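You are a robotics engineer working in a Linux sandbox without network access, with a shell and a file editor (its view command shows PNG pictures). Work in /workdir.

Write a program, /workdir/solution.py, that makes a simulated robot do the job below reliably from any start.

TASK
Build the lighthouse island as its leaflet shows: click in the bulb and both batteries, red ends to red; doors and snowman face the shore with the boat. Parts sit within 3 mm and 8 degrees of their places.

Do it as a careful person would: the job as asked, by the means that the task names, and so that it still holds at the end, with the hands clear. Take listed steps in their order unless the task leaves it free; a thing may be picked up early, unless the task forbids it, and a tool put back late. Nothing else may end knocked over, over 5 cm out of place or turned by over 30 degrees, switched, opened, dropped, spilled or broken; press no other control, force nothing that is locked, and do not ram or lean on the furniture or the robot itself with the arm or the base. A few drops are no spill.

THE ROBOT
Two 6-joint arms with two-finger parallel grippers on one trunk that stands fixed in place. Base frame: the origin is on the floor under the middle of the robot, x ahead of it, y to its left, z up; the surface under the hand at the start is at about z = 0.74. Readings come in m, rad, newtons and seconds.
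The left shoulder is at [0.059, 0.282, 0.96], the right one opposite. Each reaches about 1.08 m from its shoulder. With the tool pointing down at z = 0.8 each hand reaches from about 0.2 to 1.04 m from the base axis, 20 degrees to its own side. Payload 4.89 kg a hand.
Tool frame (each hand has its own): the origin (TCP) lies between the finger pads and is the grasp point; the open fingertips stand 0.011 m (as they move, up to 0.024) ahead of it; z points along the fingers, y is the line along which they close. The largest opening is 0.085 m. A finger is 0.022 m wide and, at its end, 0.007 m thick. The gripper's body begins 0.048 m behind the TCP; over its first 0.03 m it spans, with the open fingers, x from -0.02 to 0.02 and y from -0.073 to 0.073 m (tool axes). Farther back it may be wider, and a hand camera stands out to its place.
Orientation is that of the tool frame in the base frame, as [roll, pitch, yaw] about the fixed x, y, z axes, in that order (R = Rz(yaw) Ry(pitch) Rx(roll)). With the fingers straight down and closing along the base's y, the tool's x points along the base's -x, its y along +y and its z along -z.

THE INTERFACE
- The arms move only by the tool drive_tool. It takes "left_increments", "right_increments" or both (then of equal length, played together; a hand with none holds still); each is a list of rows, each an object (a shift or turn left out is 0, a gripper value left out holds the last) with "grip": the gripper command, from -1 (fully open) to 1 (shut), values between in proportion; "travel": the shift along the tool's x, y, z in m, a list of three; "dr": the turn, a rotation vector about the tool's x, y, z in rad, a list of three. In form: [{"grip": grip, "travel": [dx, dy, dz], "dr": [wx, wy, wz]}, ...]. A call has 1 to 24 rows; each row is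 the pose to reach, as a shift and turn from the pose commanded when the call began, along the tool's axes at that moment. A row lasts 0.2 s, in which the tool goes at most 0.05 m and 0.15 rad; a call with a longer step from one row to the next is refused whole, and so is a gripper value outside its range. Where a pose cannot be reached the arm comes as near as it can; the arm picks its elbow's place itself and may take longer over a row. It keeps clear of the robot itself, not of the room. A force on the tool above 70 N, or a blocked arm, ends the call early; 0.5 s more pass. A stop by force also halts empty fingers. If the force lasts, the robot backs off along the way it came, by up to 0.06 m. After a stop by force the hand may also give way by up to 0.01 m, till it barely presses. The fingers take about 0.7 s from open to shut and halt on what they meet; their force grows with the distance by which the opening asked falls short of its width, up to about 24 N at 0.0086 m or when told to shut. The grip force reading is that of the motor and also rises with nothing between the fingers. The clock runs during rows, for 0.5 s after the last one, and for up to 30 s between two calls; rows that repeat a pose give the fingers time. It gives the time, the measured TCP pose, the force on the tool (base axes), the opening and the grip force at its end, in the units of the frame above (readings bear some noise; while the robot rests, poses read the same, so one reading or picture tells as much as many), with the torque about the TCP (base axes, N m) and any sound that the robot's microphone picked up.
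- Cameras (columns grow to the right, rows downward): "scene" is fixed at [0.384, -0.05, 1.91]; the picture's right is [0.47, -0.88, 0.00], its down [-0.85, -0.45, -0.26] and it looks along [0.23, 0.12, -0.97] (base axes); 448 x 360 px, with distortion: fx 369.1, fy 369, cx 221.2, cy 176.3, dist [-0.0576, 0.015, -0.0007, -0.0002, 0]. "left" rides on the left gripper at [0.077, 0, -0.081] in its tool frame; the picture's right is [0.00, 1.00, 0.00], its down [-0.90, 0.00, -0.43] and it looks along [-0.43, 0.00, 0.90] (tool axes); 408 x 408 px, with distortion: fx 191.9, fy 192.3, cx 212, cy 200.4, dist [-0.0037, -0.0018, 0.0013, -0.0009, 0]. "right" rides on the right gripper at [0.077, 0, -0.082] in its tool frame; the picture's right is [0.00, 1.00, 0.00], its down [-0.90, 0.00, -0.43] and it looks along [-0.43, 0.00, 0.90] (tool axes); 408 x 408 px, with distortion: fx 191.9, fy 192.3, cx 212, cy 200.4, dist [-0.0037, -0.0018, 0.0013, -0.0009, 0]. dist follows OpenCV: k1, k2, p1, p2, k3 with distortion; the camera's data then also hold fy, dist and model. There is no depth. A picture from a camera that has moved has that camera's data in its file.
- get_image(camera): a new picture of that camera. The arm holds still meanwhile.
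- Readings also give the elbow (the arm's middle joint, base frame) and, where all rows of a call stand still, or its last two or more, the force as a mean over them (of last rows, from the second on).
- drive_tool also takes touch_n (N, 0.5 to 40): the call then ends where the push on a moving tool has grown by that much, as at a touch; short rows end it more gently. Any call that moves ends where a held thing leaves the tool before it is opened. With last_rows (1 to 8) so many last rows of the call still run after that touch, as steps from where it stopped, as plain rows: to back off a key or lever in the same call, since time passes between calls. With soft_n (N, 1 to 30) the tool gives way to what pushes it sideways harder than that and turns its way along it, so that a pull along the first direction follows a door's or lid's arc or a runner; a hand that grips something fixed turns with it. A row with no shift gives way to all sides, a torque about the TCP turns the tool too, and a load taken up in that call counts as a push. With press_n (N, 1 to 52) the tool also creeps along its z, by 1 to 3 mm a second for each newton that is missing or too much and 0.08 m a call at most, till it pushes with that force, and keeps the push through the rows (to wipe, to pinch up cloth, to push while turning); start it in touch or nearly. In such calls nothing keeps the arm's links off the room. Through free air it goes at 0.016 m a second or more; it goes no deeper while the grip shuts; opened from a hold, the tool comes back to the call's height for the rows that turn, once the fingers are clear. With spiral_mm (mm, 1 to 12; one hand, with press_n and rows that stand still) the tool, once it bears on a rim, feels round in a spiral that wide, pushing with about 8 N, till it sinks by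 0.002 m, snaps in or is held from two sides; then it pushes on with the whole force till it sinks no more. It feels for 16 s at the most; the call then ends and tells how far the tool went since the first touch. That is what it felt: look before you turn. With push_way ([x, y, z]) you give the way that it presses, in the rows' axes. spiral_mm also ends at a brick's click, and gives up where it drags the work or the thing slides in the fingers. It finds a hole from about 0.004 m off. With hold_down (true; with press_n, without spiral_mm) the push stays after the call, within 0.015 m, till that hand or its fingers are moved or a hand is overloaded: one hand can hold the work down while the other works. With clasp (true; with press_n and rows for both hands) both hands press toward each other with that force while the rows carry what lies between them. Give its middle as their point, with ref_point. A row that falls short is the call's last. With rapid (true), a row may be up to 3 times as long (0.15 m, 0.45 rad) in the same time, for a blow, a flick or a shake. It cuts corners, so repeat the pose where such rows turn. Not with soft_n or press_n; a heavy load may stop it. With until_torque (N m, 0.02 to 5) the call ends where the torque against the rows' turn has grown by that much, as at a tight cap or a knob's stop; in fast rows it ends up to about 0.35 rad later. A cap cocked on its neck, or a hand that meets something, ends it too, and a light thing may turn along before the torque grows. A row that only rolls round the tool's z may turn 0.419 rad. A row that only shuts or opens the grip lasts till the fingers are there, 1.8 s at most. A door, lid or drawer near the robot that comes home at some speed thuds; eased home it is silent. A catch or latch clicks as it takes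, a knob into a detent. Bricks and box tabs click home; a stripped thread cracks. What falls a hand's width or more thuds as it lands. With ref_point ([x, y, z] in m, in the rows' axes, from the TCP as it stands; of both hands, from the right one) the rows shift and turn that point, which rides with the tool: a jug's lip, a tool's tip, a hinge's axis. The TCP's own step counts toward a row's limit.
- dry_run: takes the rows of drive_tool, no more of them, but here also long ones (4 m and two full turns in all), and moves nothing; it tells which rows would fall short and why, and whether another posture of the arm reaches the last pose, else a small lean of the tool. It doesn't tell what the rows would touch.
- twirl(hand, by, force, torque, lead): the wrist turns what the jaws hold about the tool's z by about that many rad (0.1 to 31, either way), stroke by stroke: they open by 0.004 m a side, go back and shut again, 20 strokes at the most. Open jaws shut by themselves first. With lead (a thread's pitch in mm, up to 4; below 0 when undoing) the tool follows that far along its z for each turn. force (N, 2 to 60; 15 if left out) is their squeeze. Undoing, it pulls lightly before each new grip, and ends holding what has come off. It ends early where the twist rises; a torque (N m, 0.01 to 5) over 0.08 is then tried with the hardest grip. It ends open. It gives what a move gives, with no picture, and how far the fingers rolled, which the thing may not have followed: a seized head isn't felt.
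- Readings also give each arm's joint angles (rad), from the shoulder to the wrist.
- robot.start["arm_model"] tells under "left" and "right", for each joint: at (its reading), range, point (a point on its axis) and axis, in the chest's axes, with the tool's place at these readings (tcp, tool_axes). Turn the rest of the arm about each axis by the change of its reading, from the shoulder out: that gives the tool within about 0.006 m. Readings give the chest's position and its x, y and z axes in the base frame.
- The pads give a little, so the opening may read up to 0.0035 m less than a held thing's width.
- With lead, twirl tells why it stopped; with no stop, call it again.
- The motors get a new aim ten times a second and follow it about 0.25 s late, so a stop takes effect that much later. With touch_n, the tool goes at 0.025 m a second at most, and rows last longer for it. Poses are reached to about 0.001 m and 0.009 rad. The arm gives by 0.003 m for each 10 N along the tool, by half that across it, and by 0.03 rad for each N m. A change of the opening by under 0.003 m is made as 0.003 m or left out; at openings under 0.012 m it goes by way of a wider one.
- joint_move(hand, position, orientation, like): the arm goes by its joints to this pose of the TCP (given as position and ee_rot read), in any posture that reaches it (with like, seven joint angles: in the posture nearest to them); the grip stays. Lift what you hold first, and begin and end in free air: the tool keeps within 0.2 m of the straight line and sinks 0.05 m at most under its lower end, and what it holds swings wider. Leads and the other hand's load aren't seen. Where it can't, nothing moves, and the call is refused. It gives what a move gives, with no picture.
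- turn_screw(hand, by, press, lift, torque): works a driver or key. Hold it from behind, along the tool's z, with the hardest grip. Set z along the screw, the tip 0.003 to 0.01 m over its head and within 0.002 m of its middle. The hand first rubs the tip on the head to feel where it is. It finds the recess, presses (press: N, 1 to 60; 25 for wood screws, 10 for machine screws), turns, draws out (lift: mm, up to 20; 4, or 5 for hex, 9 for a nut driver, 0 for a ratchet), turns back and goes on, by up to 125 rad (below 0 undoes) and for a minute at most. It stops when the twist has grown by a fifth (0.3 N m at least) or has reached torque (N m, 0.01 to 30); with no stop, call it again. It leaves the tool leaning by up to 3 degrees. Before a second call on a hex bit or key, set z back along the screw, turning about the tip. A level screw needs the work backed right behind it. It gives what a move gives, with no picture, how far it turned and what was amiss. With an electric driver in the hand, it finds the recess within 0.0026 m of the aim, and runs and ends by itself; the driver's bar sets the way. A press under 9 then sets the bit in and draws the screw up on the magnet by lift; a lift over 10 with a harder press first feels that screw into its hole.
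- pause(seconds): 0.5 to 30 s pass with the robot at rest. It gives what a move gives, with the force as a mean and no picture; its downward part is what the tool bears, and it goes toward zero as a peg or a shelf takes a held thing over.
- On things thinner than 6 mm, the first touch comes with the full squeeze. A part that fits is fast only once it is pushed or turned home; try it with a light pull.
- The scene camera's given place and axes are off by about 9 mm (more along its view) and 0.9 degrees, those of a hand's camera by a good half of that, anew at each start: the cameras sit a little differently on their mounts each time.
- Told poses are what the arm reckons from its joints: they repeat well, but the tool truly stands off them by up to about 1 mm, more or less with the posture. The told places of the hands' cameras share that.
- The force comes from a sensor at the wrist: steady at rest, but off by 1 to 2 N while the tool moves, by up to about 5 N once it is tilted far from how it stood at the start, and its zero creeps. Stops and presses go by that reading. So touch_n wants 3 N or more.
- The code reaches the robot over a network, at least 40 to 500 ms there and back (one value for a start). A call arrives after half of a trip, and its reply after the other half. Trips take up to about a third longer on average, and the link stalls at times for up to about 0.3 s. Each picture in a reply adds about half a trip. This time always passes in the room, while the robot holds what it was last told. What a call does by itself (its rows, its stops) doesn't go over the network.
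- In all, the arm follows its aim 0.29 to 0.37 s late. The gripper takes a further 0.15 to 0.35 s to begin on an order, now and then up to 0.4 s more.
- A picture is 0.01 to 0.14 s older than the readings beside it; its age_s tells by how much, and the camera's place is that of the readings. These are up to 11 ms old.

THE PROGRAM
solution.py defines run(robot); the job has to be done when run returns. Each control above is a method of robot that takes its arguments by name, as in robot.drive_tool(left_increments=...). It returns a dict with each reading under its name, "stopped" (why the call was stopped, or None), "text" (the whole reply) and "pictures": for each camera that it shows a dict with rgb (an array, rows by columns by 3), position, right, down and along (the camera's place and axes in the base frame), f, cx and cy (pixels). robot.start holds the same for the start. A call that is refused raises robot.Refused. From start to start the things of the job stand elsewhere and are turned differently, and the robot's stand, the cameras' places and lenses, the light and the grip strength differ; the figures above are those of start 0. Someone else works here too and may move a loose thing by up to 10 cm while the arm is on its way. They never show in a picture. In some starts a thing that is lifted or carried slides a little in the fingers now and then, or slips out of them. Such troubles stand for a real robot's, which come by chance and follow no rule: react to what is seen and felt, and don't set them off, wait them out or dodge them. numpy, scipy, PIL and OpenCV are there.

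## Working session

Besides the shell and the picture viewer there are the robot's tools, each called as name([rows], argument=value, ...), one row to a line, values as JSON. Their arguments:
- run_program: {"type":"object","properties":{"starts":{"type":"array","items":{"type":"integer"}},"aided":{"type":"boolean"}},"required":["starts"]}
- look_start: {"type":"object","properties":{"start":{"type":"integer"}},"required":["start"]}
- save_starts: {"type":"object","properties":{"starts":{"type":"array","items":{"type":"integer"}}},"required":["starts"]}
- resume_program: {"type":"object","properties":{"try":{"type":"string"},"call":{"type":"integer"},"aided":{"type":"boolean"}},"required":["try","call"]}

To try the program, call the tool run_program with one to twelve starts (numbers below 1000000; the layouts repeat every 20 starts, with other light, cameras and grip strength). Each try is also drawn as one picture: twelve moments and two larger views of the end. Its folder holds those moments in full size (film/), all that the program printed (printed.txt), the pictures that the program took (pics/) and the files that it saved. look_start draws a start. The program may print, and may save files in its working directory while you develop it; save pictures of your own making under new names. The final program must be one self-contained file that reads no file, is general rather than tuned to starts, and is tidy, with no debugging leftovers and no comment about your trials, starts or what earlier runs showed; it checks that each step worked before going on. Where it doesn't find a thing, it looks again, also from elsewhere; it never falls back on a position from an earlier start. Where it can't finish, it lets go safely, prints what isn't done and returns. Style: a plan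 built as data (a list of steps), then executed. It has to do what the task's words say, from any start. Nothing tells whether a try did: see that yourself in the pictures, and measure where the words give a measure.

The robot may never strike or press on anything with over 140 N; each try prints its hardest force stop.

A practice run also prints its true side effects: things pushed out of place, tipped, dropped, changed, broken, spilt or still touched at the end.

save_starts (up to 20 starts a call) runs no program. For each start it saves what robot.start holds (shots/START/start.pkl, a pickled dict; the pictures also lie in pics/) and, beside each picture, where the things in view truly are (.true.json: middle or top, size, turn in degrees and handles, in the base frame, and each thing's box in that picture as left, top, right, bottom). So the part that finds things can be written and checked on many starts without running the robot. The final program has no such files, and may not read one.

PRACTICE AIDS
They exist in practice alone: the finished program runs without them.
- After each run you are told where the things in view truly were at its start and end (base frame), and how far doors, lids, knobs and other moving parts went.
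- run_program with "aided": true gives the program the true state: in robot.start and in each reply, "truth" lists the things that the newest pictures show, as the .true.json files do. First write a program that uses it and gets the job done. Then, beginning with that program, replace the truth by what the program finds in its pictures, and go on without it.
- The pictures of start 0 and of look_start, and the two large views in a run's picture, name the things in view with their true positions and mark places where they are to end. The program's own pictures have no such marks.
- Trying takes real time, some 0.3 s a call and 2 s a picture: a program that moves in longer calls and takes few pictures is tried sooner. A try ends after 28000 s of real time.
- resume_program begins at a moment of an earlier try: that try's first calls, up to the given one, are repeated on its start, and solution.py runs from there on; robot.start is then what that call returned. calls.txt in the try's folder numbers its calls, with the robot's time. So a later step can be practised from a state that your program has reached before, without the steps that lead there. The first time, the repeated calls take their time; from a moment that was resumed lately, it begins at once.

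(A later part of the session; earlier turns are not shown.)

```bash
cd /workdir && sed -n 1,330p src/g_job.py
```

```text
# ---------------------------------------------------------------- the plan

# Where a part that lands on a rim is tried next, in mm along and across the camera's line of sight.
ALONG_FIRST = ((0, 0), (-1.3, 0), (1.3, 0), (0, 1.2), (0, -1.2), (-2.6, 0), (2.6, 0),
               (1.5, 1.6), (-1.5, -1.6), (1.5, -1.6), (-1.5, 1.6), (3.9, 0), (-3.9, 0))
ACROSS_FIRST = ((0, 0), (0, 1.2), (0, -1.2), (1.3, 0), (-1.3, 0), (0, 2.3), (0, -2.3),
                (1.5, 1.6), (-1.5, -1.6), (1.5, -1.6), (-1.5, 1.6), (2.6, 0), (-2.6, 0))


@dataclass(frozen=True, eq=False)
class Step:
    """A part, its place on the island, and the step it stands on.

    One that clicks in first rests `proud` above its place. From `drop` above that, a part glides home by itself."""
    name: str
    kind: Kind
    at: tuple
    on: str = None
    proud: float = 0
    drop: float = 3.2 * MM
    nudges: tuple = ALONG_FIRST
    gently: bool = False

    @property
    def seat(self):
        return frame(np.array(self.at) * MM)

    @property
    def turns(self):
        count = 1 if self.kind.front else self.kind.symmetry or 24
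        return np.arange(count) * 2 * np.pi / count


# The island's x runs toward the palms and its -y toward the shore with the boat.
# A part in its seat has its door or face to -y, and its red end or bow to +x.
PLAN = [
    Step("back battery", BATTERY, (21.4, 42.5, 36.8), proud=5.5 * MM, gently=True),
    Step("front battery", BATTERY, (21.4, 13.5, 36.8), proud=5.5 * MM, gently=True),
    Step("cottage", COTTAGE, (22, 28, 24)),
    Step("roof", ROOF, (22, 28, 55), on="cottage"),
    Step("widest ring", WIDEST, (-85, 18, 24)),
    Step("wide ring", WIDE, (-85, 18, 50), on="widest ring"),
    Step("medium ring", MEDIUM, (-85, 18, 76), on="wide ring"),
    Step("narrow ring", NARROW, (-85, 18, 102), on="medium ring"),
    Step("narrowest ring", NARROWEST, (-85, 18, 128), on="narrow ring"),
    Step("gallery", GALLERY, (-85, 18, 154), on="narrowest ring"),
    Step("bulb", BULB, (-85, 18, 166), on="gallery", proud=2 * MM, drop=2.4 * MM),
    Step("pane", PANE, (-85, 18, 166), on="gallery"),
    Step("dome", DOME, (-85, 18, 195), on="pane"),
    Step("back palm trunk", TRUNK, (106, 36, 24)),
    Step("front palm trunk", TRUNK, (100, -38, 24)),
    Step("back palm crown", CROWN, (106, 36, 88), on="back palm trunk"),
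    Step("front palm crown", CROWN, (100, -38, 88), on="front palm trunk"),
    Step("snowman", SNOWMAN, (-80, -46, 24)),
    Step("boat", BOAT, (0.7, -46, 24), drop=2 * MM, nudges=ACROSS_FIRST, gently=True),
]
STEPS = {step.name: step for step in PLAN}

# Places from which the table is first looked over, three pictures at a time: x, y and the tool's lean.
OVERVIEWS = [((0.52, 0.08, 0), (0.7, 0.16, 15), (0.7, -0.04, 15)),
             ((0.44, -0.08, 0), (0.62, -0.16, 15), (0.62, 0.28, 15))]

# Lines of sight past the fingers and their load, in the tool frame, the best first: ahead, and for a level hand aside.
AHEAD = np.array([far * unit((slant, 0, 1)) for far in (0.14, 0.165, 0.19, 0.23, 0.28) for slant in (-0.22, -0.4, 0)])
ASIDE = np.array([far * unit((slant, aside * side, 1)) for far in (0.165, 0.19, 0.23)
                  for slant, aside in ((-0.85, 0.6), (-0.65, 0.45), (-0.4, 0.2)) for side in (1, -1)])


# ---------------------------------------------------------------- looking

class Lookout:
    """Keeps the bench true to what the hands' cameras see."""

    def __init__(self, robot):
        self.hands = [Hand(robot, name) for name in ("left", "right")]
        self.active = self.hands[0]
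        self.bench = Bench()

    def park(self, hand):
        place = tool_pose((0.36, 0.52 * hand.side, TABLE + 0.29), 0)
        if gap(hand.tool, place) > 0.02:
            hand.travel(place, self.bench.relief())

    def use(self, hand):
        """Only one hand is over the work at a time."""
        for other in self.hands:
            if other is not hand:
                self.park(other)
        self.active = hand
        return hand

    def look_at(self, target, distance, hands=None, **choices):
        """A picture of the target from the handiest hand that can take one, or None."""
        relief = self.bench.relief()
        nearest = sorted(self.hands, key=lambda h: -h.side * target[1] - 0.15 * (h is self.active))
        for hand in hands or nearest:
            pose = hand.vantage(target, distance, relief, **choices)
            if pose is not None:
                self.use(hand).travel(pose, relief, OPEN)
                return hand.look()
        return None

    def look_down(self, places):
        """Pictures from high over the places."""
        views = []
        for x, y, lean in places:
            self.active.travel(tool_pose((x, y, TABLE + 0.31), 0, lean * DEG), self.bench.relief())
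            views.append(self.active.look())
        return views

    def find_fixtures(self, places):
        """Looks for the leaflet and the island from over the places; tells whether both are found."""
        bench, views = self.bench, self.look_down(places)
        score, bench.leaflet = find_leaflet(views[-2:])
        places = [view.on_level([pixel], TABLE)[0] for view in views for pixel in seeds(view, "sand", 6)[:2]]
        trace("leaflet score", score)  # dev
        if score < 0.6 or not places:
            return False
        bench.island = find_island(views, places, np.arange(12) * 30 * DEG)
        return True

    def survey(self):
        """Finds the leaflet, the island and the parts, and how each camera sits."""
        bench, (left, right) = self.bench, self.hands
        self.use(left)
        if not any(self.find_fixtures(places) and self.calibrate(left) for places in OVERVIEWS):
            raise Missing("the island and its leaflet are not to be seen")
        self.sweep(half_table(1), [left])
        if not self.calibrate(self.use(right)):
            raise Missing("the right camera does not find the island")
        self.sweep(half_table(-1), [right])
        bench.widen()
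        for thing in bench.loose:
            thing.trusted = thing.score > 0.45

    def calibrate(self, hand):
        """Measures the camera's mount on the island; tells whether all pictures then agree."""
        bench = self.bench
        for _ in range(3):
            middle = apply(bench.island, (0, 0, SAND - TABLE))
            views = [self.look_at(middle, distance, [hand], leans=(lean, lean - 10, lean + 10),
                                  yaws=(yaw + np.array([0, 15, -15, 30, -30])) * DEG)
                     for yaw, lean, distance in ((0, -20, 0.26), (90, 0, 0.22), (0, 25, 0.22), (-90, -5, 0.2))]
            views = [view for view in views if view]
            if len(views) > 1:
                mount, island = calibrate(views, bench.island)
                scores = [firm_support(view, ISLAND.mesh, island) for view in views]
                trace("mount", hand.name, untwist(mount) / MM, np.array(scores))  # dev
                if min(scores) > 0.42:
                    hand.mount, bench.island = mount, island
                    return True
            self.recover_island()
        return False

    def follow_island(self, views, covers=()):
        """Follows the island in close pictures, or looks for it anew; tells whether it has stayed about in place."""
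        bench = self.bench
        covers = [*covers, *bench.buildings()]
        starts = [bench.island @ frame(2.5 * MM * way) for way in (0 * UP, *np.eye(3)[:2], *-np.eye(3)[:2])]
        island = max((refine(ISLAND.mesh, start, views, (0.003, 0.003, 0, 0, 0, 0.02), covers) for start in starts),
                     key=lambda pose: support(views[0], ISLAND.mesh, pose, covers))
        score = firm_support(views[0], ISLAND.mesh, island, covers)
        trace("island", (island - bench.island)[:2, 3] / MM, (yaw_of(island) - yaw_of(bench.island)) / DEG, score)  # dev
        if score < 0.4:
            return self.recover_island() < 4 * MM
        bench.island = island
        return True

    def recover_island(self):
        """Looks for the island round its last place; tells how far it has moved."""
        bench, before = self.bench, self.bench.island
        x, y = min(before[0, 3], 0.72) - 0.04, before[1, 3]
        views = self.look_down([(x, y - 0.05, 0), (x, y + 0.05, 0)])
        found = []
        for turn in (0, 30, -30, 60, -60, 180):
            island = find_island(views, [before[:3, 3]], yaw_of(before) + (turn + np.array([-10, 10])) * DEG)
            covers = [(step.kind.mesh, island @ pose) for step, pose in bench.built.items()]
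            island = refine(ISLAND.mesh, island, views, (0.01, 0.01, 0, 0, 0, 0.05), covers, (7, 5, 4, 3, 2, 1.5))
            found.append((np.mean([firm_support(view, ISLAND.mesh, island, covers) for view in views]), island))
            if found[-1][0] > 0.55:
                break
        score, island = max(found, key=lambda f: f[0])
        trace("island anew", score, (island - before)[:2, 3] / MM, wrap(yaw_of(island) - yaw_of(before)) / DEG)  # dev
        if score > 0.3:
            bench.island = island
        return gap(bench.island, before) + 0.1 * abs(wrap(yaw_of(bench.island) - yaw_of(before)))

    def sweep(self, places, hands=None, fallen=False, stray=None, heading=0):
        """Looks at the places one by one."""
        for x, y, *_ in places:
            for back in (0, 0.04, 0.08, 0.12, 0.16):
                view = self.look_at(np.array([x - back, y, TABLE]), 0.28, hands,
                                    yaws=(heading + np.array([0, 15, -15])) * DEG)
                if view:
                    self.bench.notice(view, fallen, stray)
                    break

    def places(self):
        """Places from which pictures cover the whole work area, the handiest first."""
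        near, side = self.active.tool[:2, 3], self.active.side
        return sorted([self.bench.island[:2, 3], *half_table(1), *half_table(-1), *NEAR_RIM],
                      key=lambda place: np.linalg.norm(place - near) + (place[1] * side < -0.1))

    def study(self, sighting):
        """Looks at a doubtful sighting from three sides, and notes what really lies there."""
        bench, middle = self.bench, apply(sighting.pose, sighting.kind.mesh.middle)
        views = [self.look_at(middle, 0.17, leans=(15, 25, 5, -8), yaws=(heading + np.arange(-45, 46, 15)) * DEG)
                 for heading in np.array([-120, 0, 120]) + 60 * (len(bench.mistaken) % 2)]
        views = [view for view in views if view]
        thing = identify(views, sighting, bench.bodies(sighting)) if views else sighting
        trace("study", thing.kind.name, len(views), thing.kind.rests.index(thing.rest), thing.spot[:3, 3], angle_between(thing.spot[:3, 2], UP) / DEG, thing.score)  # dev
        self.studied(sighting, views, thing)  # dev
        bench.loose = [other for other in bench.loose if other is not sighting]
        bench.hints = [other for other in bench.hints if not other.overlaps(sighting)]
        if thing.score > bench.LIKELY:
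            bench.add([replace(thing, trusted=True)])
        else:
            bench.mistaken.append(sighting)

    def studied(self, *a): pass  # dev
    def find(self, step):
        """The step's part. While one of its kind is lacking, it is looked for from three sides, and on its seat."""
        kind, bench = step.kind, self.bench
        places = self.places()
        searches = sorted(product(range(len(places)), (0, 90, -90)), key=lambda search: search[0] + 5 * bool(search[1]))
        seat = [Thing(kind, kind.upright, bench.island @ step.seat @ inverse(kind.upright.pose), 0)]
        while True:
            thing, lacking = bench.nearest(kind), kind in bench.lacking(0)
            hint = bench.hint(kind, 0.1 + 0.008 * len(searches))
            if thing and not thing.trusted and (thing.score < bench.PLAIN or thing.spot[2, 3] > RAISED):
                self.study(thing)
            elif lacking and hint:
                self.study(hint)
            elif lacking and searches:
                k, heading = searches.pop(0)
                self.sweep([places[k]], fallen=True, heading=heading)
            elif lacking and seat:
                self.study(seat.pop())
            elif thing:
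                bench.hints = []
                return thing
            else:
                raise Missing(f"no {kind.name} is to be seen")

    def refind(self, view, thing):
        """The thing as a close picture shows it; trouble if it is no longer there or lies another way."""
        kind, rest, starts = thing.kind, thing.rest, [thing]
        if not len(kind.mesh.hoops) and not thing.askew:
            spot = settle([view], kind, rest, thing.spot, 0.012, 15 * DEG * bool(rest.turns))[1]
            starts.append(replace(thing, spot=spot))
        again = max((sharpen([view], start, self.bench.bodies(thing), (6, 4, 3, 2, 1.5, 1.5)) for start in starts),
                    key=lambda t: t.score)
        trace("refind", kind.name, again.score, (again.spot - thing.spot)[:2, 3] / MM, wrap(yaw_of(again.spot) - yaw_of(thing.spot)) / DEG)  # dev
        self.bench.forget(thing)
        if again.score < max(0.25, 0.55 * thing.score):
            raise Trouble(f"the {kind.name} is not as it was seen", thing.spot[:3, 3])
        again.faced &= gap(again.spot, thing.spot) < 5 * MM
        again.trusted = True
        self.bench.add([again])
        return again

    def face(self, thing):
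        """The thing with its door or face found, if that shows from a side that a camera can get to."""
        kind, found = thing.kind, None
        sides, unseen = list(DEGREES[::15]), kind.alike.astype(float)
        while sides:
            gains = np.maximum(np.cos(DEGREES - np.array(sides)[:, None]) - 0.81, 0) @ unseen
            if not gains.any():
                break
            headings = yaw_of(thing.spot) + np.array(sides) + 90 * DEG
            k = np.argmax(np.where(gains, 0.15 * gains - abs(wrap(headings - yaw_of(self.active.tool))) / 4, -9))
            side = sides.pop(k)
            view = self.look_at(thing.spot[:3, 3] + 0.02 * UP, 0.14, leans=(30, 20, 40, 12),
                                yaws=headings[k] + np.array([0, -10, 10]) * DEG)
            if view is None:
                continue
            thing = self.refind(view, thing)
            turn, clarity, in_view = find_front(view, kind, thing.pose, self.bench.bodies(thing))
            unseen[in_view] = 0
            found = turn if clarity > kind.front.sure else found
            if clarity > 0.5 and not kind.symmetry and abs(wrap(turn - side)) > 25 * DEG:
                unseen[round(turn / DEG)] = 500
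            elif clarity > kind.front.sure:
                break
        if found is not None:
            thing.spot, thing.faced = thing.spot @ frame(yaw=found), True
        return thing

    def find_built(self, step, views, covers=()):
        """The pose of a built part in the pictures, and how well it shows."""
        mesh, due = step.kind.mesh, self.bench.island @ self.bench.built[step]
        covers = [*covers, *self.bench.buildings(step)]
        ranges = np.array((0.004, 0.004, 0.002 * (len(views) > 1), 0, 0, 0.05 * bool(step.kind.symmetry)))
        poses = [refine(mesh, pose, views, ranges / 2, covers)
                 for pose in (due, *locate(views[0], mesh, due, due, ranges, covers))]
        scores = [np.mean([support(view, mesh, pose, covers) for view in views]) for pose in poses]
        return poses[np.argmax(scores)], max(scores)

    def find_seat(self, step, views, covers):
        """Where the part goes: on its place, within the play of the part under it. None if the island has moved."""
        bench = self.bench
        if step.on is None:
            return bench.island @ step.seat if self.follow_island(views, covers) else None
        seat, under = bench.island @ step.seat, STEPS[step.on]
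        pose, score = self.find_built(under, views, covers)
        trace("under", (inverse(bench.island) @ pose - under.seat)[:3, 3] / MM, score)  # dev
        if score < 0.3:
            if self.recover_island() > 2 * MM:
                return None
            bench.doubted.add(under)
            raise Trouble(f"the {under.name} is not where it was", seat[:3, 3])
        off = (seat - pose)[:3, 3] * (1, 1, 0)
        place = pose[:3, 3] + unit(off) * min(np.linalg.norm(off), 0.6 * MM * (not step.proud))
        return frame(place + (step.at[2] - under.at[2]) * MM * UP, yaw=yaw_of(pose if under.kind.symmetry else seat))


# ---------------------------------------------------------------- handling

class Builder(Lookout):
    def pick(self, route):
        """Takes the part as a picture from over it shows it, and measures how it sits in the fingers."""
        hand, grip, thing, kind = self.use(route.hand), route.grip, route.thing, route.thing.kind
        opening = min(grip.width * MM + route.slack, OPEN)
        grasp = levelled(thing.spot @ route.grasp)
        height = apply(thing.pose, kind.mesh.points)[:, 2].max() - apply(grasp, (0, 0, tip_length(opening)))[2]
        hand.tried.append(grasp)
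        hand.travel(shifted(grasp, (height + 0.022) * UP), self.bench.relief(), opening)
        faced, thing = thing.faced, self.refind(hand.look(), thing)
        if faced and not thing.faced:
            raise Trouble(f"the {kind.name} has been moved")
```

```bash
cd /workdir && sed -n 330,650p src/g_job.py
```

```text
            raise Trouble(f"the {kind.name} has been moved")
        grasp = levelled(thing.spot @ route.grasp)
        hand.drive(hand.line(shifted(grasp, (height + 0.012) * UP), grasp), touch_n=7)
        self.bench.forget(thing)
        if gap(hand.tool, grasp) > (0.002 if hand.stopped and not thing.askew else 0.004):
            hand.withdraw()
            raise Trouble(f"the fingers met something beside the {kind.name}", grasp[:3, 3])
        hand.set_opening(0)
        trace("gripped", kind.name, hand.opening / MM, (hand.tool - grasp)[:3, 3] / MM, hand.force)  # dev
        if not -grip.give < hand.opening / MM - grip.width < 4:
            hand.set_opening(max(opening, hand.opening + 4 * MM))
            hand.arrive(hand.line(shifted(grasp, (height + 0.03) * UP)))
            raise Trouble(f"the fingers missed the {kind.name}", grasp[:3, 3])
        view = hand.look()
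        spot = grasp @ inverse(route.grasp)
        along = frame(spot[:3, 3], yaw=yaw_of(view.tool))
        pose = shifted(spot @ thing.rest.pose, along[:3, 1] * ((view.tool - along)[:3, 3] @ along[:3, 1]))
        before = pose  # dev
        spread = (0.002, 0.0005, 0.002 * thing.askew, 0, 0.05 * thing.askew, 0.02 * bool(thing.rest.turns))
        pose = refine(kind.mesh, pose, [view], spread, pivot=along)
        trace("held", untwist(inverse(along) @ pose @ inverse(before) @ along)[[0, 1, 5]] / (MM, MM, DEG), support(view, kind.mesh, pose))  # dev
        hand.load = Load(thing, hand.opening, inverse(view.tool) @ pose, view.traced(kind.mesh, pose))

    def follow_load(self, hand, view):
        """Follows a load that has slid in the fingers; tells whether it has not turned in them."""
        load = hand.load
        mesh, due = load.thing.kind.mesh, view.tool @ load.pose
        steady = max(view.agreement(load.outline), support(view, mesh, due))
        trace("load", steady)  # dev
        if steady > 0.55:
            return True
        pivot = frame(apply(view.tool, (0, 0, 0.012)), yaw=yaw_of(view.tool))
        sunk = [pose for pose in locate(view, mesh, due, pivot, (0.0005, 0, 0.012, 0, 0, 0)) if pose[2, 3] < due[2, 3]]
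        turned = [pose for pose in locate(view, mesh, due, pivot, (0.006, 0, 0.012, 0, 0.5, 0))
                  if np.linalg.norm(untwist(inverse(due) @ pose)[3:]) > 5 * DEG]
        gains = [support(view, mesh, pose) - steady - doubt
                 for poses, doubt in ((sunk, 0.18), (turned, 0.36)) for pose in poses]
        if max(gains, default=0) <= 0:
            return steady > 0.18 and abs(hand.opening - load.width) < 2 * MM
        best = int(np.argmax(gains))
        pose = (sunk + turned)[best]
        trace("  SLID", gains[best], untwist(inverse(pivot) @ pose @ inverse(due) @ pivot)[[0, 2, 4]] / (MM, MM, DEG))  # dev
        load.pose, load.outline = inverse(view.tool) @ pose, view.traced(mesh, pose)
        return best < len(sunk)

    def carry(self, hand, goal):
        """Brings the load to where the camera sees both it and its goal. A level hand looks from two places."""
        relief, tool, views = self.bench.relief(), goal @ inverse(hand.load.pose), []
        sights = ASIDE if is_level(tool) else AHEAD
        stands = np.array([shifted(tool, goal[:3, 3] - target) for target in apply(tool, LENS[:3, 3] + sights)])
        costs = hand.costs(stands, relief, hand.cloud()) + np.linspace(0, 10, len(stands))
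        while np.isfinite(costs.min()) and len(views) < 1 + is_level(tool):
            best = costs.argmin()
            hand.travel(stands[best], relief)
            views.insert(0, hand.look())
            angles = angle_between(sights, sights[best])
            costs += np.where(angles > 5 * DEG, -8 * angles, np.inf)
        return views

    def put_down(self, hand, *goals):
        """Sets the load down on bare table, in the goal pose if it can and else the way it lay, and looks at it."""
        load, relief = hand.load, self.bench.relief()
        kind, rest = load.thing.kind, load.thing.rest

        def tool_for(pose):
            tool = pose @ inverse(load.pose)
            return shifted(tool, max(0, TABLE + MM - apply(tool, hand.cloud())[:, 2].min()) * UP)

        def poses():
            yield from goals
            for spot in self.bench.free_spots(hand.tool[:3, 3])[:8]:
                turned = [spot @ frame(yaw=yaw) @ rest.pose for yaw in DEGREES[::30]]
                tools = np.array([tool_for(each) for each in turned])
                costs = hand.costs(tools, relief, hand.cloud()) + 0.3 * hand.turning(tools)
                if np.isfinite(costs.min()):
                    yield turned[costs.argmin()]

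        for count, pose in enumerate(poses()):
            views, place = self.carry(hand, pose), apply(pose, kind.mesh.middle)
            if views and (count > 3 or is_bare(views[0], place, [(kind.mesh, views[0].tool @ load.pose)])):
                steady = self.follow_load(hand, views[0])
                hand.approach(shifted(tool_for(pose), (0.02 if steady else 0.045) * UP), relief)
                hand.lower(shifted(tool_for(pose), -0.007 * UP), gently=True)
                trace("put down", kind.name, place[:2], (hand.tool - tool_for(pose))[2, 3] / MM, lean_of(hand.tool) / DEG, hand.force)  # dev
                hand.look()  # dev
                hand.let_go(SLACK)
                hand.withdraw()
                spot = pose @ inverse(rest.pose)
                if spot[2, 2] > 0.9999:
                    self.bench.add([Thing(kind, rest, spot, 0.4)])
                self.sweep([place], fallen=True)
                return
            self.bench.shunned.append(frame(place))
        raise Trouble(f"there is no room to put the {kind.name} down")

    def restage(self, thing, suits):
        """Moves the thing to a free spot, turned so that it suits; tells whether it could."""
        relief = self.bench.relief(thing)
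        for spot in self.bench.free_spots(thing.spot[:3, 3])[:8]:
            turned = [replace(thing, spot=spot @ frame(yaw=yaw)) for yaw in DEGREES[::30]]
            found = list(routes(self.hands, thing, thing.rest.grips, [t.pose for t in turned if suits(t)], relief))
            if found:
                route = min(found, key=lambda r: r.cost)
                trace("restage", thing.kind.name, route.hand.name, route.cost, spot[:2, 3])  # dev
                self.pick(route)
                self.put_down(route.hand, route.goal)
                return True
        return False

    def take_aim(self, step, route, turn):
        """Brings the load before its seat, and finds that in a picture of both."""
        hand, load, bench = route.hand, route.hand.load, self.bench
        for _ in range(3):
            views = self.carry(hand, bench.island @ step.seat @ turn)
            if not views:
                raise Trouble(f"the place for the {step.name} cannot be seen")
            if not self.follow_load(hand, views[0]):
                raise Trouble(f"the {step.name} has turned in the fingers")
            seat = self.find_seat(step, views, [(step.kind.mesh, view.tool @ load.pose) for view in views])
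            if seat is not None:
                return seat @ turn
            tool = shifted(bench.island @ step.seat @ turn @ inverse(load.pose), step.proud * UP)
            if np.isinf(hand.costs(tool[None], bench.relief(), jaw_cloud(route.grip, RELEASE))[0]):
                break
        raise Trouble("the island has been moved")

    def set_in(self, step, route):
        """Lowers the load into its seat. From a rim it is tried again close by; from anything higher, aimed anew."""
        hand, load, bench, seat = route.hand, route.hand.load, self.bench, None
        turn = frame(yaw=yaw_of(route.goal) - yaw_of(bench.island))
        for _ in range(4):
            before, seat = seat, self.take_aim(step, route, turn)
            hand.clicked = False
            if before is None or gap(before, seat) > 1.5 * MM:
                nudges = iter(np.array(step.nudges) * MM)
            for k, nudge in enumerate(islice(nudges, 5)):
                goal = shifted(seat, frame(yaw=yaw_of(hand.tool))[:3, :2] @ nudge) @ inverse(load.pose)
                if k:
                    raised = shifted(hand.aim, 0.008 * UP)
                    hand.arrive(hand.line(raised, shifted(goal, (raised - goal)[2, 3] * UP)))
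                else:
                    hand.approach(shifted(goal, 0.022 * UP), bench.relief())
                hand.lower(shifted(goal, (step.proud - 2.5 * MM) * UP), step.gently)
                stop = hand.stopped  # dev
                view = hand.look()
                if not is_level(goal) and not self.follow_load(hand, view):
                    raise Trouble(f"the {step.name} has turned in the fingers")
                height = (view.tool @ load.pose - seat)[2, 3] - step.proud
                trace("set", step.name, k, height / MM, (view.tool - goal)[:2, 3] / MM, hand.force, bool(stop), hand.clicked, lean_of(goal) / DEG, nudge / MM)  # dev
                if height < step.drop:
                    hand.let_go(RELEASE + MM)
                    bench.built[step] = inverse(bench.island) @ seat
                    bench.doubted.add(step)
                    bench.unclicked = step if step.proud else None
                    return
                if height > 12 * MM:
                    break
        raise Trouble(f"the {step.name} does not go in")

    def press(self, step):
        """Presses the part with shut fingers till it has clicked."""
        hand, relief = self.active, self.bench.relief()
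        seat = self.bench.island @ self.bench.built[step]
        tips = np.array([*seat[:2, 3], apply(seat, step.kind.mesh.points)[:, 2].max() + tip_length(0)])
        tools = np.array([tool_pose(tips, yaw_of(seat) + yaw * DEG) for yaw in (0, 90, 180, 270)])
        costs = hand.costs(frame(0.008 * UP) @ tools, relief, hand.cloud(0)) + 0.3 * hand.turning(tools)
        tool = tools[costs.argmin()]
        hand.travel(shifted(tool, 0.04 * UP), relief)
        hand.look()  # dev
        hand.set_opening(0)
        hand.arrive(hand.line(shifted(tool, 0.012 * UP)))
        hand.lower(shifted(tool, -0.002 * UP), gently=True)
        trace("touch", (hand.tool - tool)[:3, 3] / MM, hand.force, hand.clicked)  # dev
        for force in (12, 20, 28):
            hand.drive([hand.aim] * 5, press_n=force)
            trace("press", (hand.tool - tool)[:3, 3] / MM, hand.force, hand.clicked)  # dev
            height = (hand.tool - tool)[2, 3]
            if hand.clicked or height < -4 * MM:
                break
        hand.aim = hand.tool
        hand.arrive(hand.line(shifted(tool, 0.035 * UP)))
        self.bench.unclicked = None
        if not hand.clicked:
            self.bench.loosen(step, shifted(seat, max(height, 0) * UP))
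            raise Trouble(f"the {step.name} does not click in")

    def fit(self, step):
        """One go at a step: it sets the part in, or else stands it up or moves things so that the next go can."""
        thing, bench = self.find(step), self.bench
        trace("thing", step.kind.rests.index(thing.rest), thing.spot[:3, 3], thing.score)  # dev
        unfaced = step.kind.front and not thing.faced and not thing.rest.onward
        if unfaced and not thing.askew:
            thing = self.face(thing)
            unfaced = not thing.faced
        relief, seat = bench.relief(thing), shifted(bench.island @ step.seat, step.proud * UP)
        goals = [seat @ frame(yaw=turn) for turn in step.turns if not unfaced]

        def ways(lying):
            if lying.rest.onward:
                return rightings(self.hands, lying, spots, relief)
            return [] if lying.askew else list(routes(self.hands, lying, lying.rest.finals, goals, relief))

        spots = bench.free_spots(thing.spot[:3, 3])[:3] if thing.rest.onward else []
        route = min(ways(thing), key=lambda r: r.cost + 0.5 * (r.hand is not self.active), default=None)
        if route:
            trace("route", route.hand.name, route.cost, yaw_of(route.thing.spot @ route.grasp) / DEG, lean_of(route.grasp) / DEG, angle_between(route.goal[:3, 2], UP) / DEG, route.slack / MM)  # dev
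            self.pick(route)
            if thing.rest.onward:
                self.put_down(route.hand, route.goal)
            else:
                self.set_in(step, route)
        elif not self.restage(thing, lambda lying: unfaced or ways(lying)):
            near = sorted((other for other in bench.loose if other is not thing), key=lambda t: gap(t.spot, thing.spot))
            if not any(gap(other.spot, thing.spot) < 0.1 and self.restage(other, bool) for other in near[:3]):
                bench.forget(thing)
                raise Trouble(f"the {step.kind.name} cannot be got at", thing.spot[:3, 3])

    def check(self, step):
        """Looks at a built part, from more sides if in doubt. One that is seen out of place counts as loose again."""
        bench, kind, wrong = self.bench, step.kind, 0
        for aside in (0, 70, -70):
            due = bench.island @ bench.built[step]
            heading = yaw_of(due) + (90 + aside / 4) * DEG if kind.front else yaw_of(self.active.tool) + aside * DEG
            view = self.look_at(apply(due, kind.mesh.middle), 0.16, leans=(20, 30, 10, 0),
                                yaws=heading + np.array([0, 15, -15, 30, -30]) * DEG)
            if view is None or (step.on is None and not self.follow_island([view])):
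                continue
            pose, score = self.find_built(step, [view])
            if not step.proud:
                pose, score = find_tipped(view, kind.mesh, pose, score, bench.buildings(step))
            miss = untwist(inverse(bench.island @ bench.built[step]) @ pose)
            trace("check", step.name, miss[[0, 1, 3, 4, 5]] / (MM, MM, DEG, DEG, DEG), score)  # dev
            if score < 0.4:
                continue
            right = np.linalg.norm(miss[:2]) < (2.7 if kind.symmetry else 4) * MM and abs(miss[3:]).max() < 4.5 * DEG
            if kind.front:
                turn, clarity, in_view = find_front(view, kind, pose, bench.buildings(step))
                if not in_view[0] and clarity < kind.front.sure:
                    continue
                right &= clarity > 0.35 and abs(turn) < 5 * DEG
            if right:
                bench.built[step] = inverse(bench.island) @ pose
                return
            wrong += 1
            if wrong > 1 and not step.proud:
                bench.loosen(step, pose)
                raise Trouble(f"the {step.name} is out of place")
        trace("CHECK FAILED")  # dev
        if self.recover_island() > 4 * MM:
            raise Trouble("the island has been moved")
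        for place in self.places():
            self.sweep([place], fallen=True, stray=kind)
            strays = sum(thing.kind is kind and thing.score > bench.SURE for thing in bench.loose)
            if strays > sum(other.kind is kind for other in PLAN if other not in bench.built):
                del bench.built[step]
                raise Trouble(f"the {step.name} has not stayed in its place", bench.island[:3, 3])

    def work(self):
        """Takes the steps in order, each till it is done and checked, and then checks the whole once more.

        After trouble it looks at what has changed."""
        bench, goes, places, changed = self.bench, Counter(), [], False
        while (bench.undone() or changed) and max(goes.values(), default=0) < 16:
            if not bench.undone():
                bench.doubt()
                changed = False
            step = bench.undone()[0]
            goes[step] += 1
            self.mark(step)  # dev
            try:
                if self.active.load:
                    self.put_down(self.active)
                while places:
                    self.sweep([places.pop()], fallen=True)
                if step not in bench.built:
                    changed = True
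                    self.fit(step)
                elif step is bench.unclicked:
                    self.press(step)
                else:
                    self.check(step)
                    bench.doubted.remove(step)
            except Missing:
                raise
            except Trouble as trouble:
                print(f"{step.name}: {trouble}")
                trace("TROUBLE", trouble)  # dev
                if trouble.place is not None:
                    places.append(trouble.place)

    def mark(self, step): pass  # dev
    def leave(self):
        """Puts down what is still held and takes both hands away from the work."""
        for hand in sorted(self.hands, key=lambda h: h is not self.active):
            try:
                if hand.load:
                    self.put_down(hand)
                self.park(hand)
            except Trouble as trouble:
                print(trouble)


def run(robot):
    builder = Builder(robot)
    robot.builder = builder  # dev
    try:
        builder.survey()
        trace("loose", [(t.kind.name, round(float(t.score), 2)) for t in builder.bench.loose])  # dev
        builder.work()
    except Trouble as trouble:
        print(trouble)
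    builder.leave()
    left = [step.name for step in builder.bench.undone()]
    print("Not done: " + ", ".join(left) if left else "The lighthouse island is built.")
```

```bash
cd /workdir && cat src/e_arm.py
```

```text
# ---------------------------------------------------------------- room to move

SHOULDER, OTHER_ARM = np.array([0.06, 0.42, 0.96]), np.array([0.06, -0.35, 0.98])
UPPER_ARM, FOREARM, SIDESTEP, WRIST, HAND = 0.425, 0.392, 0.134, 0.1, 0.242


def tool_pose(place, yaw, lean=0.0):
    """The tool with its closing line level. At yaw 0 its camera is behind it and it leans ahead."""
    c, s = np.cos(lean), np.sin(lean)
    return frame(place, yaw=yaw) @ frame(axes=[[-c, 0, s], [0, 1, 0], [-s, 0, -c]])


def lean_of(tool):
    return np.arctan2(-tool[..., 2, 0], -tool[..., 2, 2])


def levelled(tool):
    """The tool turned about its pads till its closing line is level."""
    pads = frame((0, 0, 0.018))
    return tool_pose((tool @ pads)[:3, 3], yaw_of(tool), lean_of(tool)) @ inverse(pads)


def is_level(tool):
    """Whether the fingers point sideways."""
    return abs(lean_of(tool)) > 70 * DEG


def postures(side, tools):
    """For each tool pose: the arm's strain (infinite out of reach), its last joint, and points in its links."""
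    mirror = np.array([1, side, 1])
    x, z, place = (tools[:, :3, k] * mirror for k in (0, 2, 3))
    wrist = place - HAND * z - SHOULDER
    flat = np.maximum(np.hypot(wrist[:, 0], wrist[:, 1]), SIDESTEP)
    heading = np.arctan2(wrist[:, 1], wrist[:, 0]) + np.arcsin(SIDESTEP / flat)
    out = np.c_[np.cos(heading), np.sin(heading), 0 * heading]
    across = np.cross(UP, out)
    link = unit(np.cross(z, across))
    knuckle = wrist - WRIST * link
    r, h = (knuckle * out).sum(1), knuckle[:, 2]
    elbow = np.arccos(np.clip((r * r + h * h - UPPER_ARM ** 2 - FOREARM ** 2) / (2 * UPPER_ARM * FOREARM), -1, 1))
    slope = np.arctan2(r, h) - np.arctan2(FOREARM * np.sin(elbow), UPPER_ARM + FOREARM * np.cos(elbow)) + elbow
    bend = slope + np.arctan2(link[:, 2], (link * out).sum(1))
    roll = np.arctan2((np.cross(link, x) * z).sum(1), -(link * x).sum(1))
    forearm = knuckle + SIDESTEP * across
    back = -np.sin(slope)[:, None] * out - np.cos(slope)[:, None] * UP
    links = SHOULDER + np.stack([wrist + 0.04 * z, wrist, wrist - 0.02 * z, knuckle, (knuckle + forearm) / 2, forearm,
                                 forearm + 0.07 * back, forearm + 0.14 * back], 1)
    slack = np.array([elbow - 0.22, 2.76 - elbow, 2.97 - abs(roll), bend + 1, 4.6 - bend, 10 * (r - 0.12),
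                      0.9 - abs((z * across).sum(1)), 4 * (np.linalg.norm(links - OTHER_ARM, axis=2).min(1) - 0.27)])
    return np.where(slack.min(0) > 0, (np.maximum(1 - slack / 0.35, 0) ** 2).sum(0), np.inf), roll, links * mirror


class Relief:
    """The heights of what stands on the table, as maps grown sideways by several margins.

    It is `complete` if it has all the parts, and `inner` gives the corners of an area well off the table's edges.
    Other people's things may stand beside the work area, so a bank is taken to rise there."""
    CELL, CORNER, SHAPE = 2 * MM, np.array([0.1, -0.9]), np.array([700, 900])
    MARGINS = (0, 4, 8, 14)
    LINK = 56

    def __init__(self, bodies, complete, inner):
        self.complete, self.inner = complete, inner
        outside = abs(self.CORNER[1] + self.CELL * np.arange(self.SHAPE[1])) - WORK_HALF_WIDTH
        heights = np.tile(np.where(outside > 0, TABLE + outside, 0).astype(np.float32), (self.SHAPE[0], 1))
        for mesh, pose in bodies:
            points = apply(pose, mesh.coat)
            np.maximum.at(heights, self.cells(points), points[:, 2].astype(np.float32))
        self.maps = {m: cv2.dilate(heights, cv2.getStructuringElement(cv2.MORPH_ELLIPSE, (m + 1, m + 1)))
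                     for m in (*self.MARGINS, self.LINK)}

    def cells(self, points):
        return tuple(np.clip(np.round((points[..., k] - self.CORNER[k]) / self.CELL).astype(int), 0, self.SHAPE[k] - 1)
                     for k in (0, 1))

    def depths(self, points, margins):
        """For each margin, how far the points lie under the grown things."""
        cells = self.cells(points)
        return [self.maps[m][cells] - points[..., 2] for m in margins]

    def crowding(self, clouds):
        """For each cloud of points: a cost for coming near things, infinite if it meets them, and its depth in them."""
        depths = self.depths(clouds, self.MARGINS)
        near = np.array([(depth > -margin * MM / 2).sum(1) for margin, depth in zip(self.MARGINS, depths)])
        meets = (near[0] > 0) | (clouds[:, :, 2].min(1) < TABLE)
        return np.c_[np.where(meets, np.inf, np.log1p(near[1:]).T @ (0.8, 0.4, 0.2)), depths[1].max(1)]

    def room(self, places):
        """How far each place is from the nearest thing."""
        bare = (self.maps[0] == 0).astype(np.uint8)
        return cv2.distanceTransform(bare, cv2.DIST_L2, 5)[self.cells(places)] * self.CELL

    def outside(self, places):
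        """How far each place is out of the inner area."""
        return np.linalg.norm(places[:, :2] - np.clip(places[:, :2], *self.inner), axis=1)

    def blocks(self, eye, target):
        line = np.linspace(eye, target + 0.03 * unit(eye - target), 80)
        return (self.depths(line, [4])[0] > 0).any()


def spread_out(tools, cloud):
    return cloud @ tools[:, :3, :3].transpose(0, 2, 1) + tools[:, None, :3, 3]


# ---------------------------------------------------------------- a hand

class Trouble(Exception):
    """A step did not go as it should; the job looks again and tries anew. `place` is where things may have changed."""

    def __init__(self, what, place=None):
        super().__init__(what)
        self.place = place


class Missing(Trouble):
    """Something is not to be found, though it has been looked for everywhere."""


@dataclass
class Load:
    """A thing in the fingers: how it lay, the opening on it, its pose in the tool frame and its edges in the camera."""
    thing: Thing
    width: float
    pose: np.ndarray
    outline: Outline


class Hand:
    """An arm. `tool` is its measured pose, in the frame of its pictures, and `aim` the pose last commanded."""
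    ROW, LOADED_ROW, TURN = 0.046, 0.03, 0.14
    CRUISE, LOW = TABLE + 0.088, TABLE + 0.03

    def __init__(self, robot, name):
        self.robot, self.name, self.side = robot, name, 1 if name == "left" else -1
        self.read_offset, self.mount, self.load, self.clicked = np.zeros(3), np.eye(4), None, False
        self.tried = []
        self.read(robot.start)
        self.aim = self.tool
        self.tint = View(robot.start["pictures"][name], self.mount, self.opening).tint

    def read(self, reply):
        axes = Rotation.from_euler("xyz", reply[self.name + "_ee_rot"]).as_matrix()
        self.tool = frame(reply[self.name + "_position"] + self.read_offset, axes)
        self.opening = reply[self.name + "_width"]
        self.force = np.array(reply[self.name + "_ft_force"])  # dev
        self.stopped = reply["stopped"]
        self.clicked |= "snap" in reply["text"]

    def look(self):
        picture = self.robot.get_image(camera=self.name)["pictures"][self.name]
        view = View(picture, self.mount, self.opening, self.tint)
        change = 0.3 * (view.tool - self.tool)[:3, 3]
        self.read_offset = self.read_offset + change
        self.tool, self.aim = shifted(self.tool, change), shifted(self.aim, change)
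        return view

    def cloud(self, opening=None):
        """Points all over the hand and what it holds."""
        points = hand_cloud(round((self.opening if opening is None else opening) / MM))
        return np.r_[points, apply(self.load.pose, self.load.thing.kind.mesh.cloud)] if self.load else points

    def costs(self, tools, relief, cloud, lift=0.0):
        """How awkward each pose is; infinite where something is in the way, or it or the way up is out of reach."""
        _, first, same = np.unique(np.round(tools, 4).reshape(-1, 16) + 0.0, axis=0,
                                   return_index=True, return_inverse=True)
        strain, _, links = postures(self.side, tools[first])
        strain[(relief.depths(links, [relief.LINK])[0] > -relief.LINK * MM).any(1)] = np.inf
        strain[links[:, :, 2].min(1) < TABLE + 0.07] = np.inf
        able = np.flatnonzero(np.isfinite(strain))
        raised = tools[first[able]]
        crowding, depth = in_batches(lambda some: relief.crowding(spread_out(some, cloud)), raised, 16).T
        raised[:, 2, 3] += np.maximum(depth + 0.012, lift)
        strain[able] += crowding + postures(self.side, raised)[0]
        return strain[same.ravel()]

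    def path(self, start, goal, relief, cloud):
        """Legs up, over everything and down to the goal, or None.

        Where all things are known, a load is led round them and kept low, so that it cannot fall far."""
        turn, share = wrap(yaw_of(goal) - yaw_of(start)), np.linspace(0, 1, 41)
        way, ends = (goal - start)[:3, 3], np.zeros(len(share))
        far, low = np.linalg.norm(way[:2]), bool(self.load) and relief.complete
        places, leans = start[:3, 3] + np.outer(share, way), np.linspace(lean_of(start), lean_of(goal), len(share))
        if low:
            floor, slope = self.LOW, max(1.1 * far, 0.1)
            ends[[0, -1]] = places[[0, -1], 2] - places[:, 2].min()
            places[:, 2] = places[:, 2].min()
        else:
            floor = np.minimum(self.CRUISE, TABLE + 0.025 + far * np.minimum(share, 1 - share))
            slope = max(1.5 * far, 0.15)
        for margin, turn in product((14, 4), (turn, turn - np.copysign(2 * np.pi, turn))):
            found = []
            for bow in (0, 0.12, -0.12, 0.25, -0.25):
                bowed = places + np.outer(bow * np.sin(np.pi * share), np.cross(UP, way))
                tools = np.array(list(map(tool_pose, bowed, yaw_of(start) + share * turn, leans)))
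                points, links = spread_out(tools, cloud), postures(self.side, tools)[2]
                need = np.max([ends, floor - points[:, :, 2].min(1), relief.depths(points, [margin])[0].max(1) + 0.012,
                               relief.depths(links, [relief.LINK])[0].max(1) + 0.065], axis=0)
                lift = (need - slope * abs(share[:, None] - share)).max(1)
                tools[:, 2, 3] += lift
                strain, roll, _ = postures(self.side, tools)
                if np.isfinite(strain[1:]).all() and abs(np.diff(roll)).max() < 1:
                    found.append((low * np.mean(lift + 2 * relief.outside(bowed)) + 0.03 * abs(bow), tools))
            if found:
                tools = min(found, key=lambda f: f[0])[1]
                return [[start, tools[0]], list(tools), [tools[-1], goal]]
        return None

    def rows(self, poses):
        """Poses a row apart along a leg, with a soft start and end."""
        steps = [untwist(inverse(a) @ b) for a, b in zip(poses, poses[1:])]
        stride = self.LOADED_ROW if self.load else self.ROW
        times = np.cumsum([0] + [max(np.linalg.norm(s[:3]) / stride, np.linalg.norm(s[3:]) / self.TURN, 1e-6)
                                 for s in steps])
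        count = int(np.ceil(times[-1]))
        rows = []
        for t in (np.arange(count) + 0.5) / count * times[-1] if times[-1] > 0.3 else ():
            k = np.searchsorted(times, t) - 1
            rows.append(poses[k] @ twist(steps[k] * (t - times[k]) / (times[k + 1] - times[k])))
        return rows + [poses[-1]] * int(times[-1] > 0.005)

    def drive(self, rows, opening=None, since=0, **options):
        """Plays the rows, with the opening from row `since` on; tells whether they ran to their end."""
        grip = {} if opening is None else {"grip": float(np.clip(1 - 2 * opening / 0.0856, -1, 1))}
        for first in range(0, len(rows), 24):
            steps = [untwist(inverse(self.aim) @ pose) for pose in rows[first:first + 24]]
            increments = [dict(travel=s[:3].tolist(), dr=s[3:].tolist(), **(grip if k >= since else {}))
                          for k, s in enumerate(steps, first)]
            try:
                self.read(self.robot.drive_tool(**{self.name + "_increments": increments}, **options))
            except self.robot.Refused as refusal:
                raise Trouble(f"the {self.name} arm refused a move: {refusal}") from None
            self.aim = self.tool if self.stopped else rows[first + len(steps) - 1]
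            if self.load and self.opening < self.load.width - min(4 * MM, self.load.width / 2):
                name, self.load = self.load.thing.kind.name, None
                self.withdraw()
                raise Trouble(f"the {name} slipped out of the fingers", self.tool[:3, 3])
            if self.stopped:
                return False
        return True

    def arrive(self, rows, opening=None, since=0, **options):
        """Plays the rows in free air. An arm that lags gets time, and what it is then still off is made up."""
        goal = rows[-1]
        for attempt in range(3):
            if not self.drive(rows, opening, since, **options):
                raise Trouble(f"the {self.name} hand was stopped on its way: {self.stopped}", self.tool[:3, 3])
            miss = untwist(inverse(goal) @ self.tool)
            if abs(miss[:3]).max() < 1.6 * MM and abs(miss[3:]).max() < DEG:
                self.aim = goal @ twist(0.2 * miss)
                return
            trace("lag", attempt, miss[:3] / MM, miss[3:] / DEG)  # dev
            self.aim = self.tool if attempt else goal
            rows = self.rows([self.aim, goal]) + [goal]
        if gap(self.tool, goal) > 0.01:
            raise Trouble(f"the {self.name} hand does not get where it should")

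    def line(self, *goals):
        """Rows straight from pose to pose."""
        return [row for leg in zip((self.aim, *goals), goals) for row in self.rows(leg)] or [goals[-1]]

    def lower(self, goal, gently):
        """Slowly straight down till it touches or is at the goal."""
        force, stride = (4, 1.1 * MM) if gently else (6, 2 * MM)
        drop = (self.aim - goal)[2, 3]
        heights = np.linspace(drop, 0, 2 + int(abs(drop) / stride))[1:]
        self.drive([shifted(goal, height * UP) for height in heights], touch_n=force)
        on_line = shifted(goal, (self.tool - goal)[2, 3] * UP)
        if self.stopped and gap(self.tool, on_line) < 1.5 * MM:
            self.aim = on_line

    def withdraw(self):
        """Straight up, clear of what has left the fingers."""
        self.drive(self.line(shifted(self.aim, 0.055 * UP)))

    def set_opening(self, opening):
        self.drive([self.aim], opening)

    def let_go(self, wider):
        self.load = None
        self.set_opening(min(self.opening + wider, OPEN))

    def travel(self, goal, relief, opening=None, **options):
        """To the goal over everything, by way of an easy posture if need be; it ends at rest."""
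        before, after = self.cloud(), self.cloud(opening)
        legs = self.path(self.aim, goal, relief, np.r_[before, after])
        if legs is None:
            easy = tool_pose((0.5, 0.2 * self.side, TABLE + 0.3), 0)
            first, second = self.path(self.aim, easy, relief, before), self.path(easy, goal, relief, after)
            if first is None or second is None:
                raise Trouble(f"the {self.name} hand has no way there")
            legs = first + second
        rows = [self.rows(leg) for leg in legs]
        self.arrive(sum(rows, []) + [goal], opening, sum(map(len, rows[:-2])), **options)

    def approach(self, goal, relief):
        """To a goal nearby, slowly and stopping at a touch: level and then down, if that way is clear."""
        level = max(goal[2, 3], self.aim[2, 3])
        start, end = (shifted(pose, (level - pose[2, 3]) * UP) for pose in (self.aim, goal))
        between = np.array([start @ twist(share * untwist(inverse(start) @ end)) for share in np.linspace(0, 1, 20)])
        if (relief.depths(spread_out(between, self.cloud()), [4])[0] > -7 * MM).any():
            self.travel(goal, relief, touch_n=7)
        else:
            self.arrive(self.line(start, end, goal) + [goal], touch_n=7)

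    def turning(self, tools):
        """How far the wrist has to turn to each pose."""
        return abs(postures(self.side, tools)[1] - postures(self.side, self.tool[None])[1])

    def staleness(self, tools):
        """A cost for grasps like those tried before; after several tries it is infinite."""
        like = sum(np.exp(-(((tools - tried) * (2, 2, 2, 40)) ** 2).sum((1, 2))) for tried in self.tried)
        return np.where(like > 2.5, np.inf, 3 * like)

    def vantage(self, target, distance, relief, yaws=None, leans=(0, 12, -12, 24, 36)):
        """The handiest pose from which the camera has the target in its clear field, or None."""
        yaws = np.arange(-165, 180, 15) * DEG if yaws is None else yaws
        aim = LENS[:3, 3] + distance * unit((-0.25, 0, 1))
        tools = np.array([tool_pose((0, 0, 0), yaw, lean * DEG) for yaw in yaws for lean in leans])
        tools[:, :3, 3] = target - tools[:, :3, :3] @ aim
        costs = self.costs(tools, relief, self.cloud(OPEN)) + 2 * abs(lean_of(tools) - leans[0] * DEG)
        costs += 0.4 * self.turning(tools)
        for k in np.argsort(costs)[:np.isfinite(costs).sum()]:
            if not relief.blocks(apply(tools[k], LENS[:3, 3]), target + 0.03 * UP):
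                return tools[k]
        return None
```

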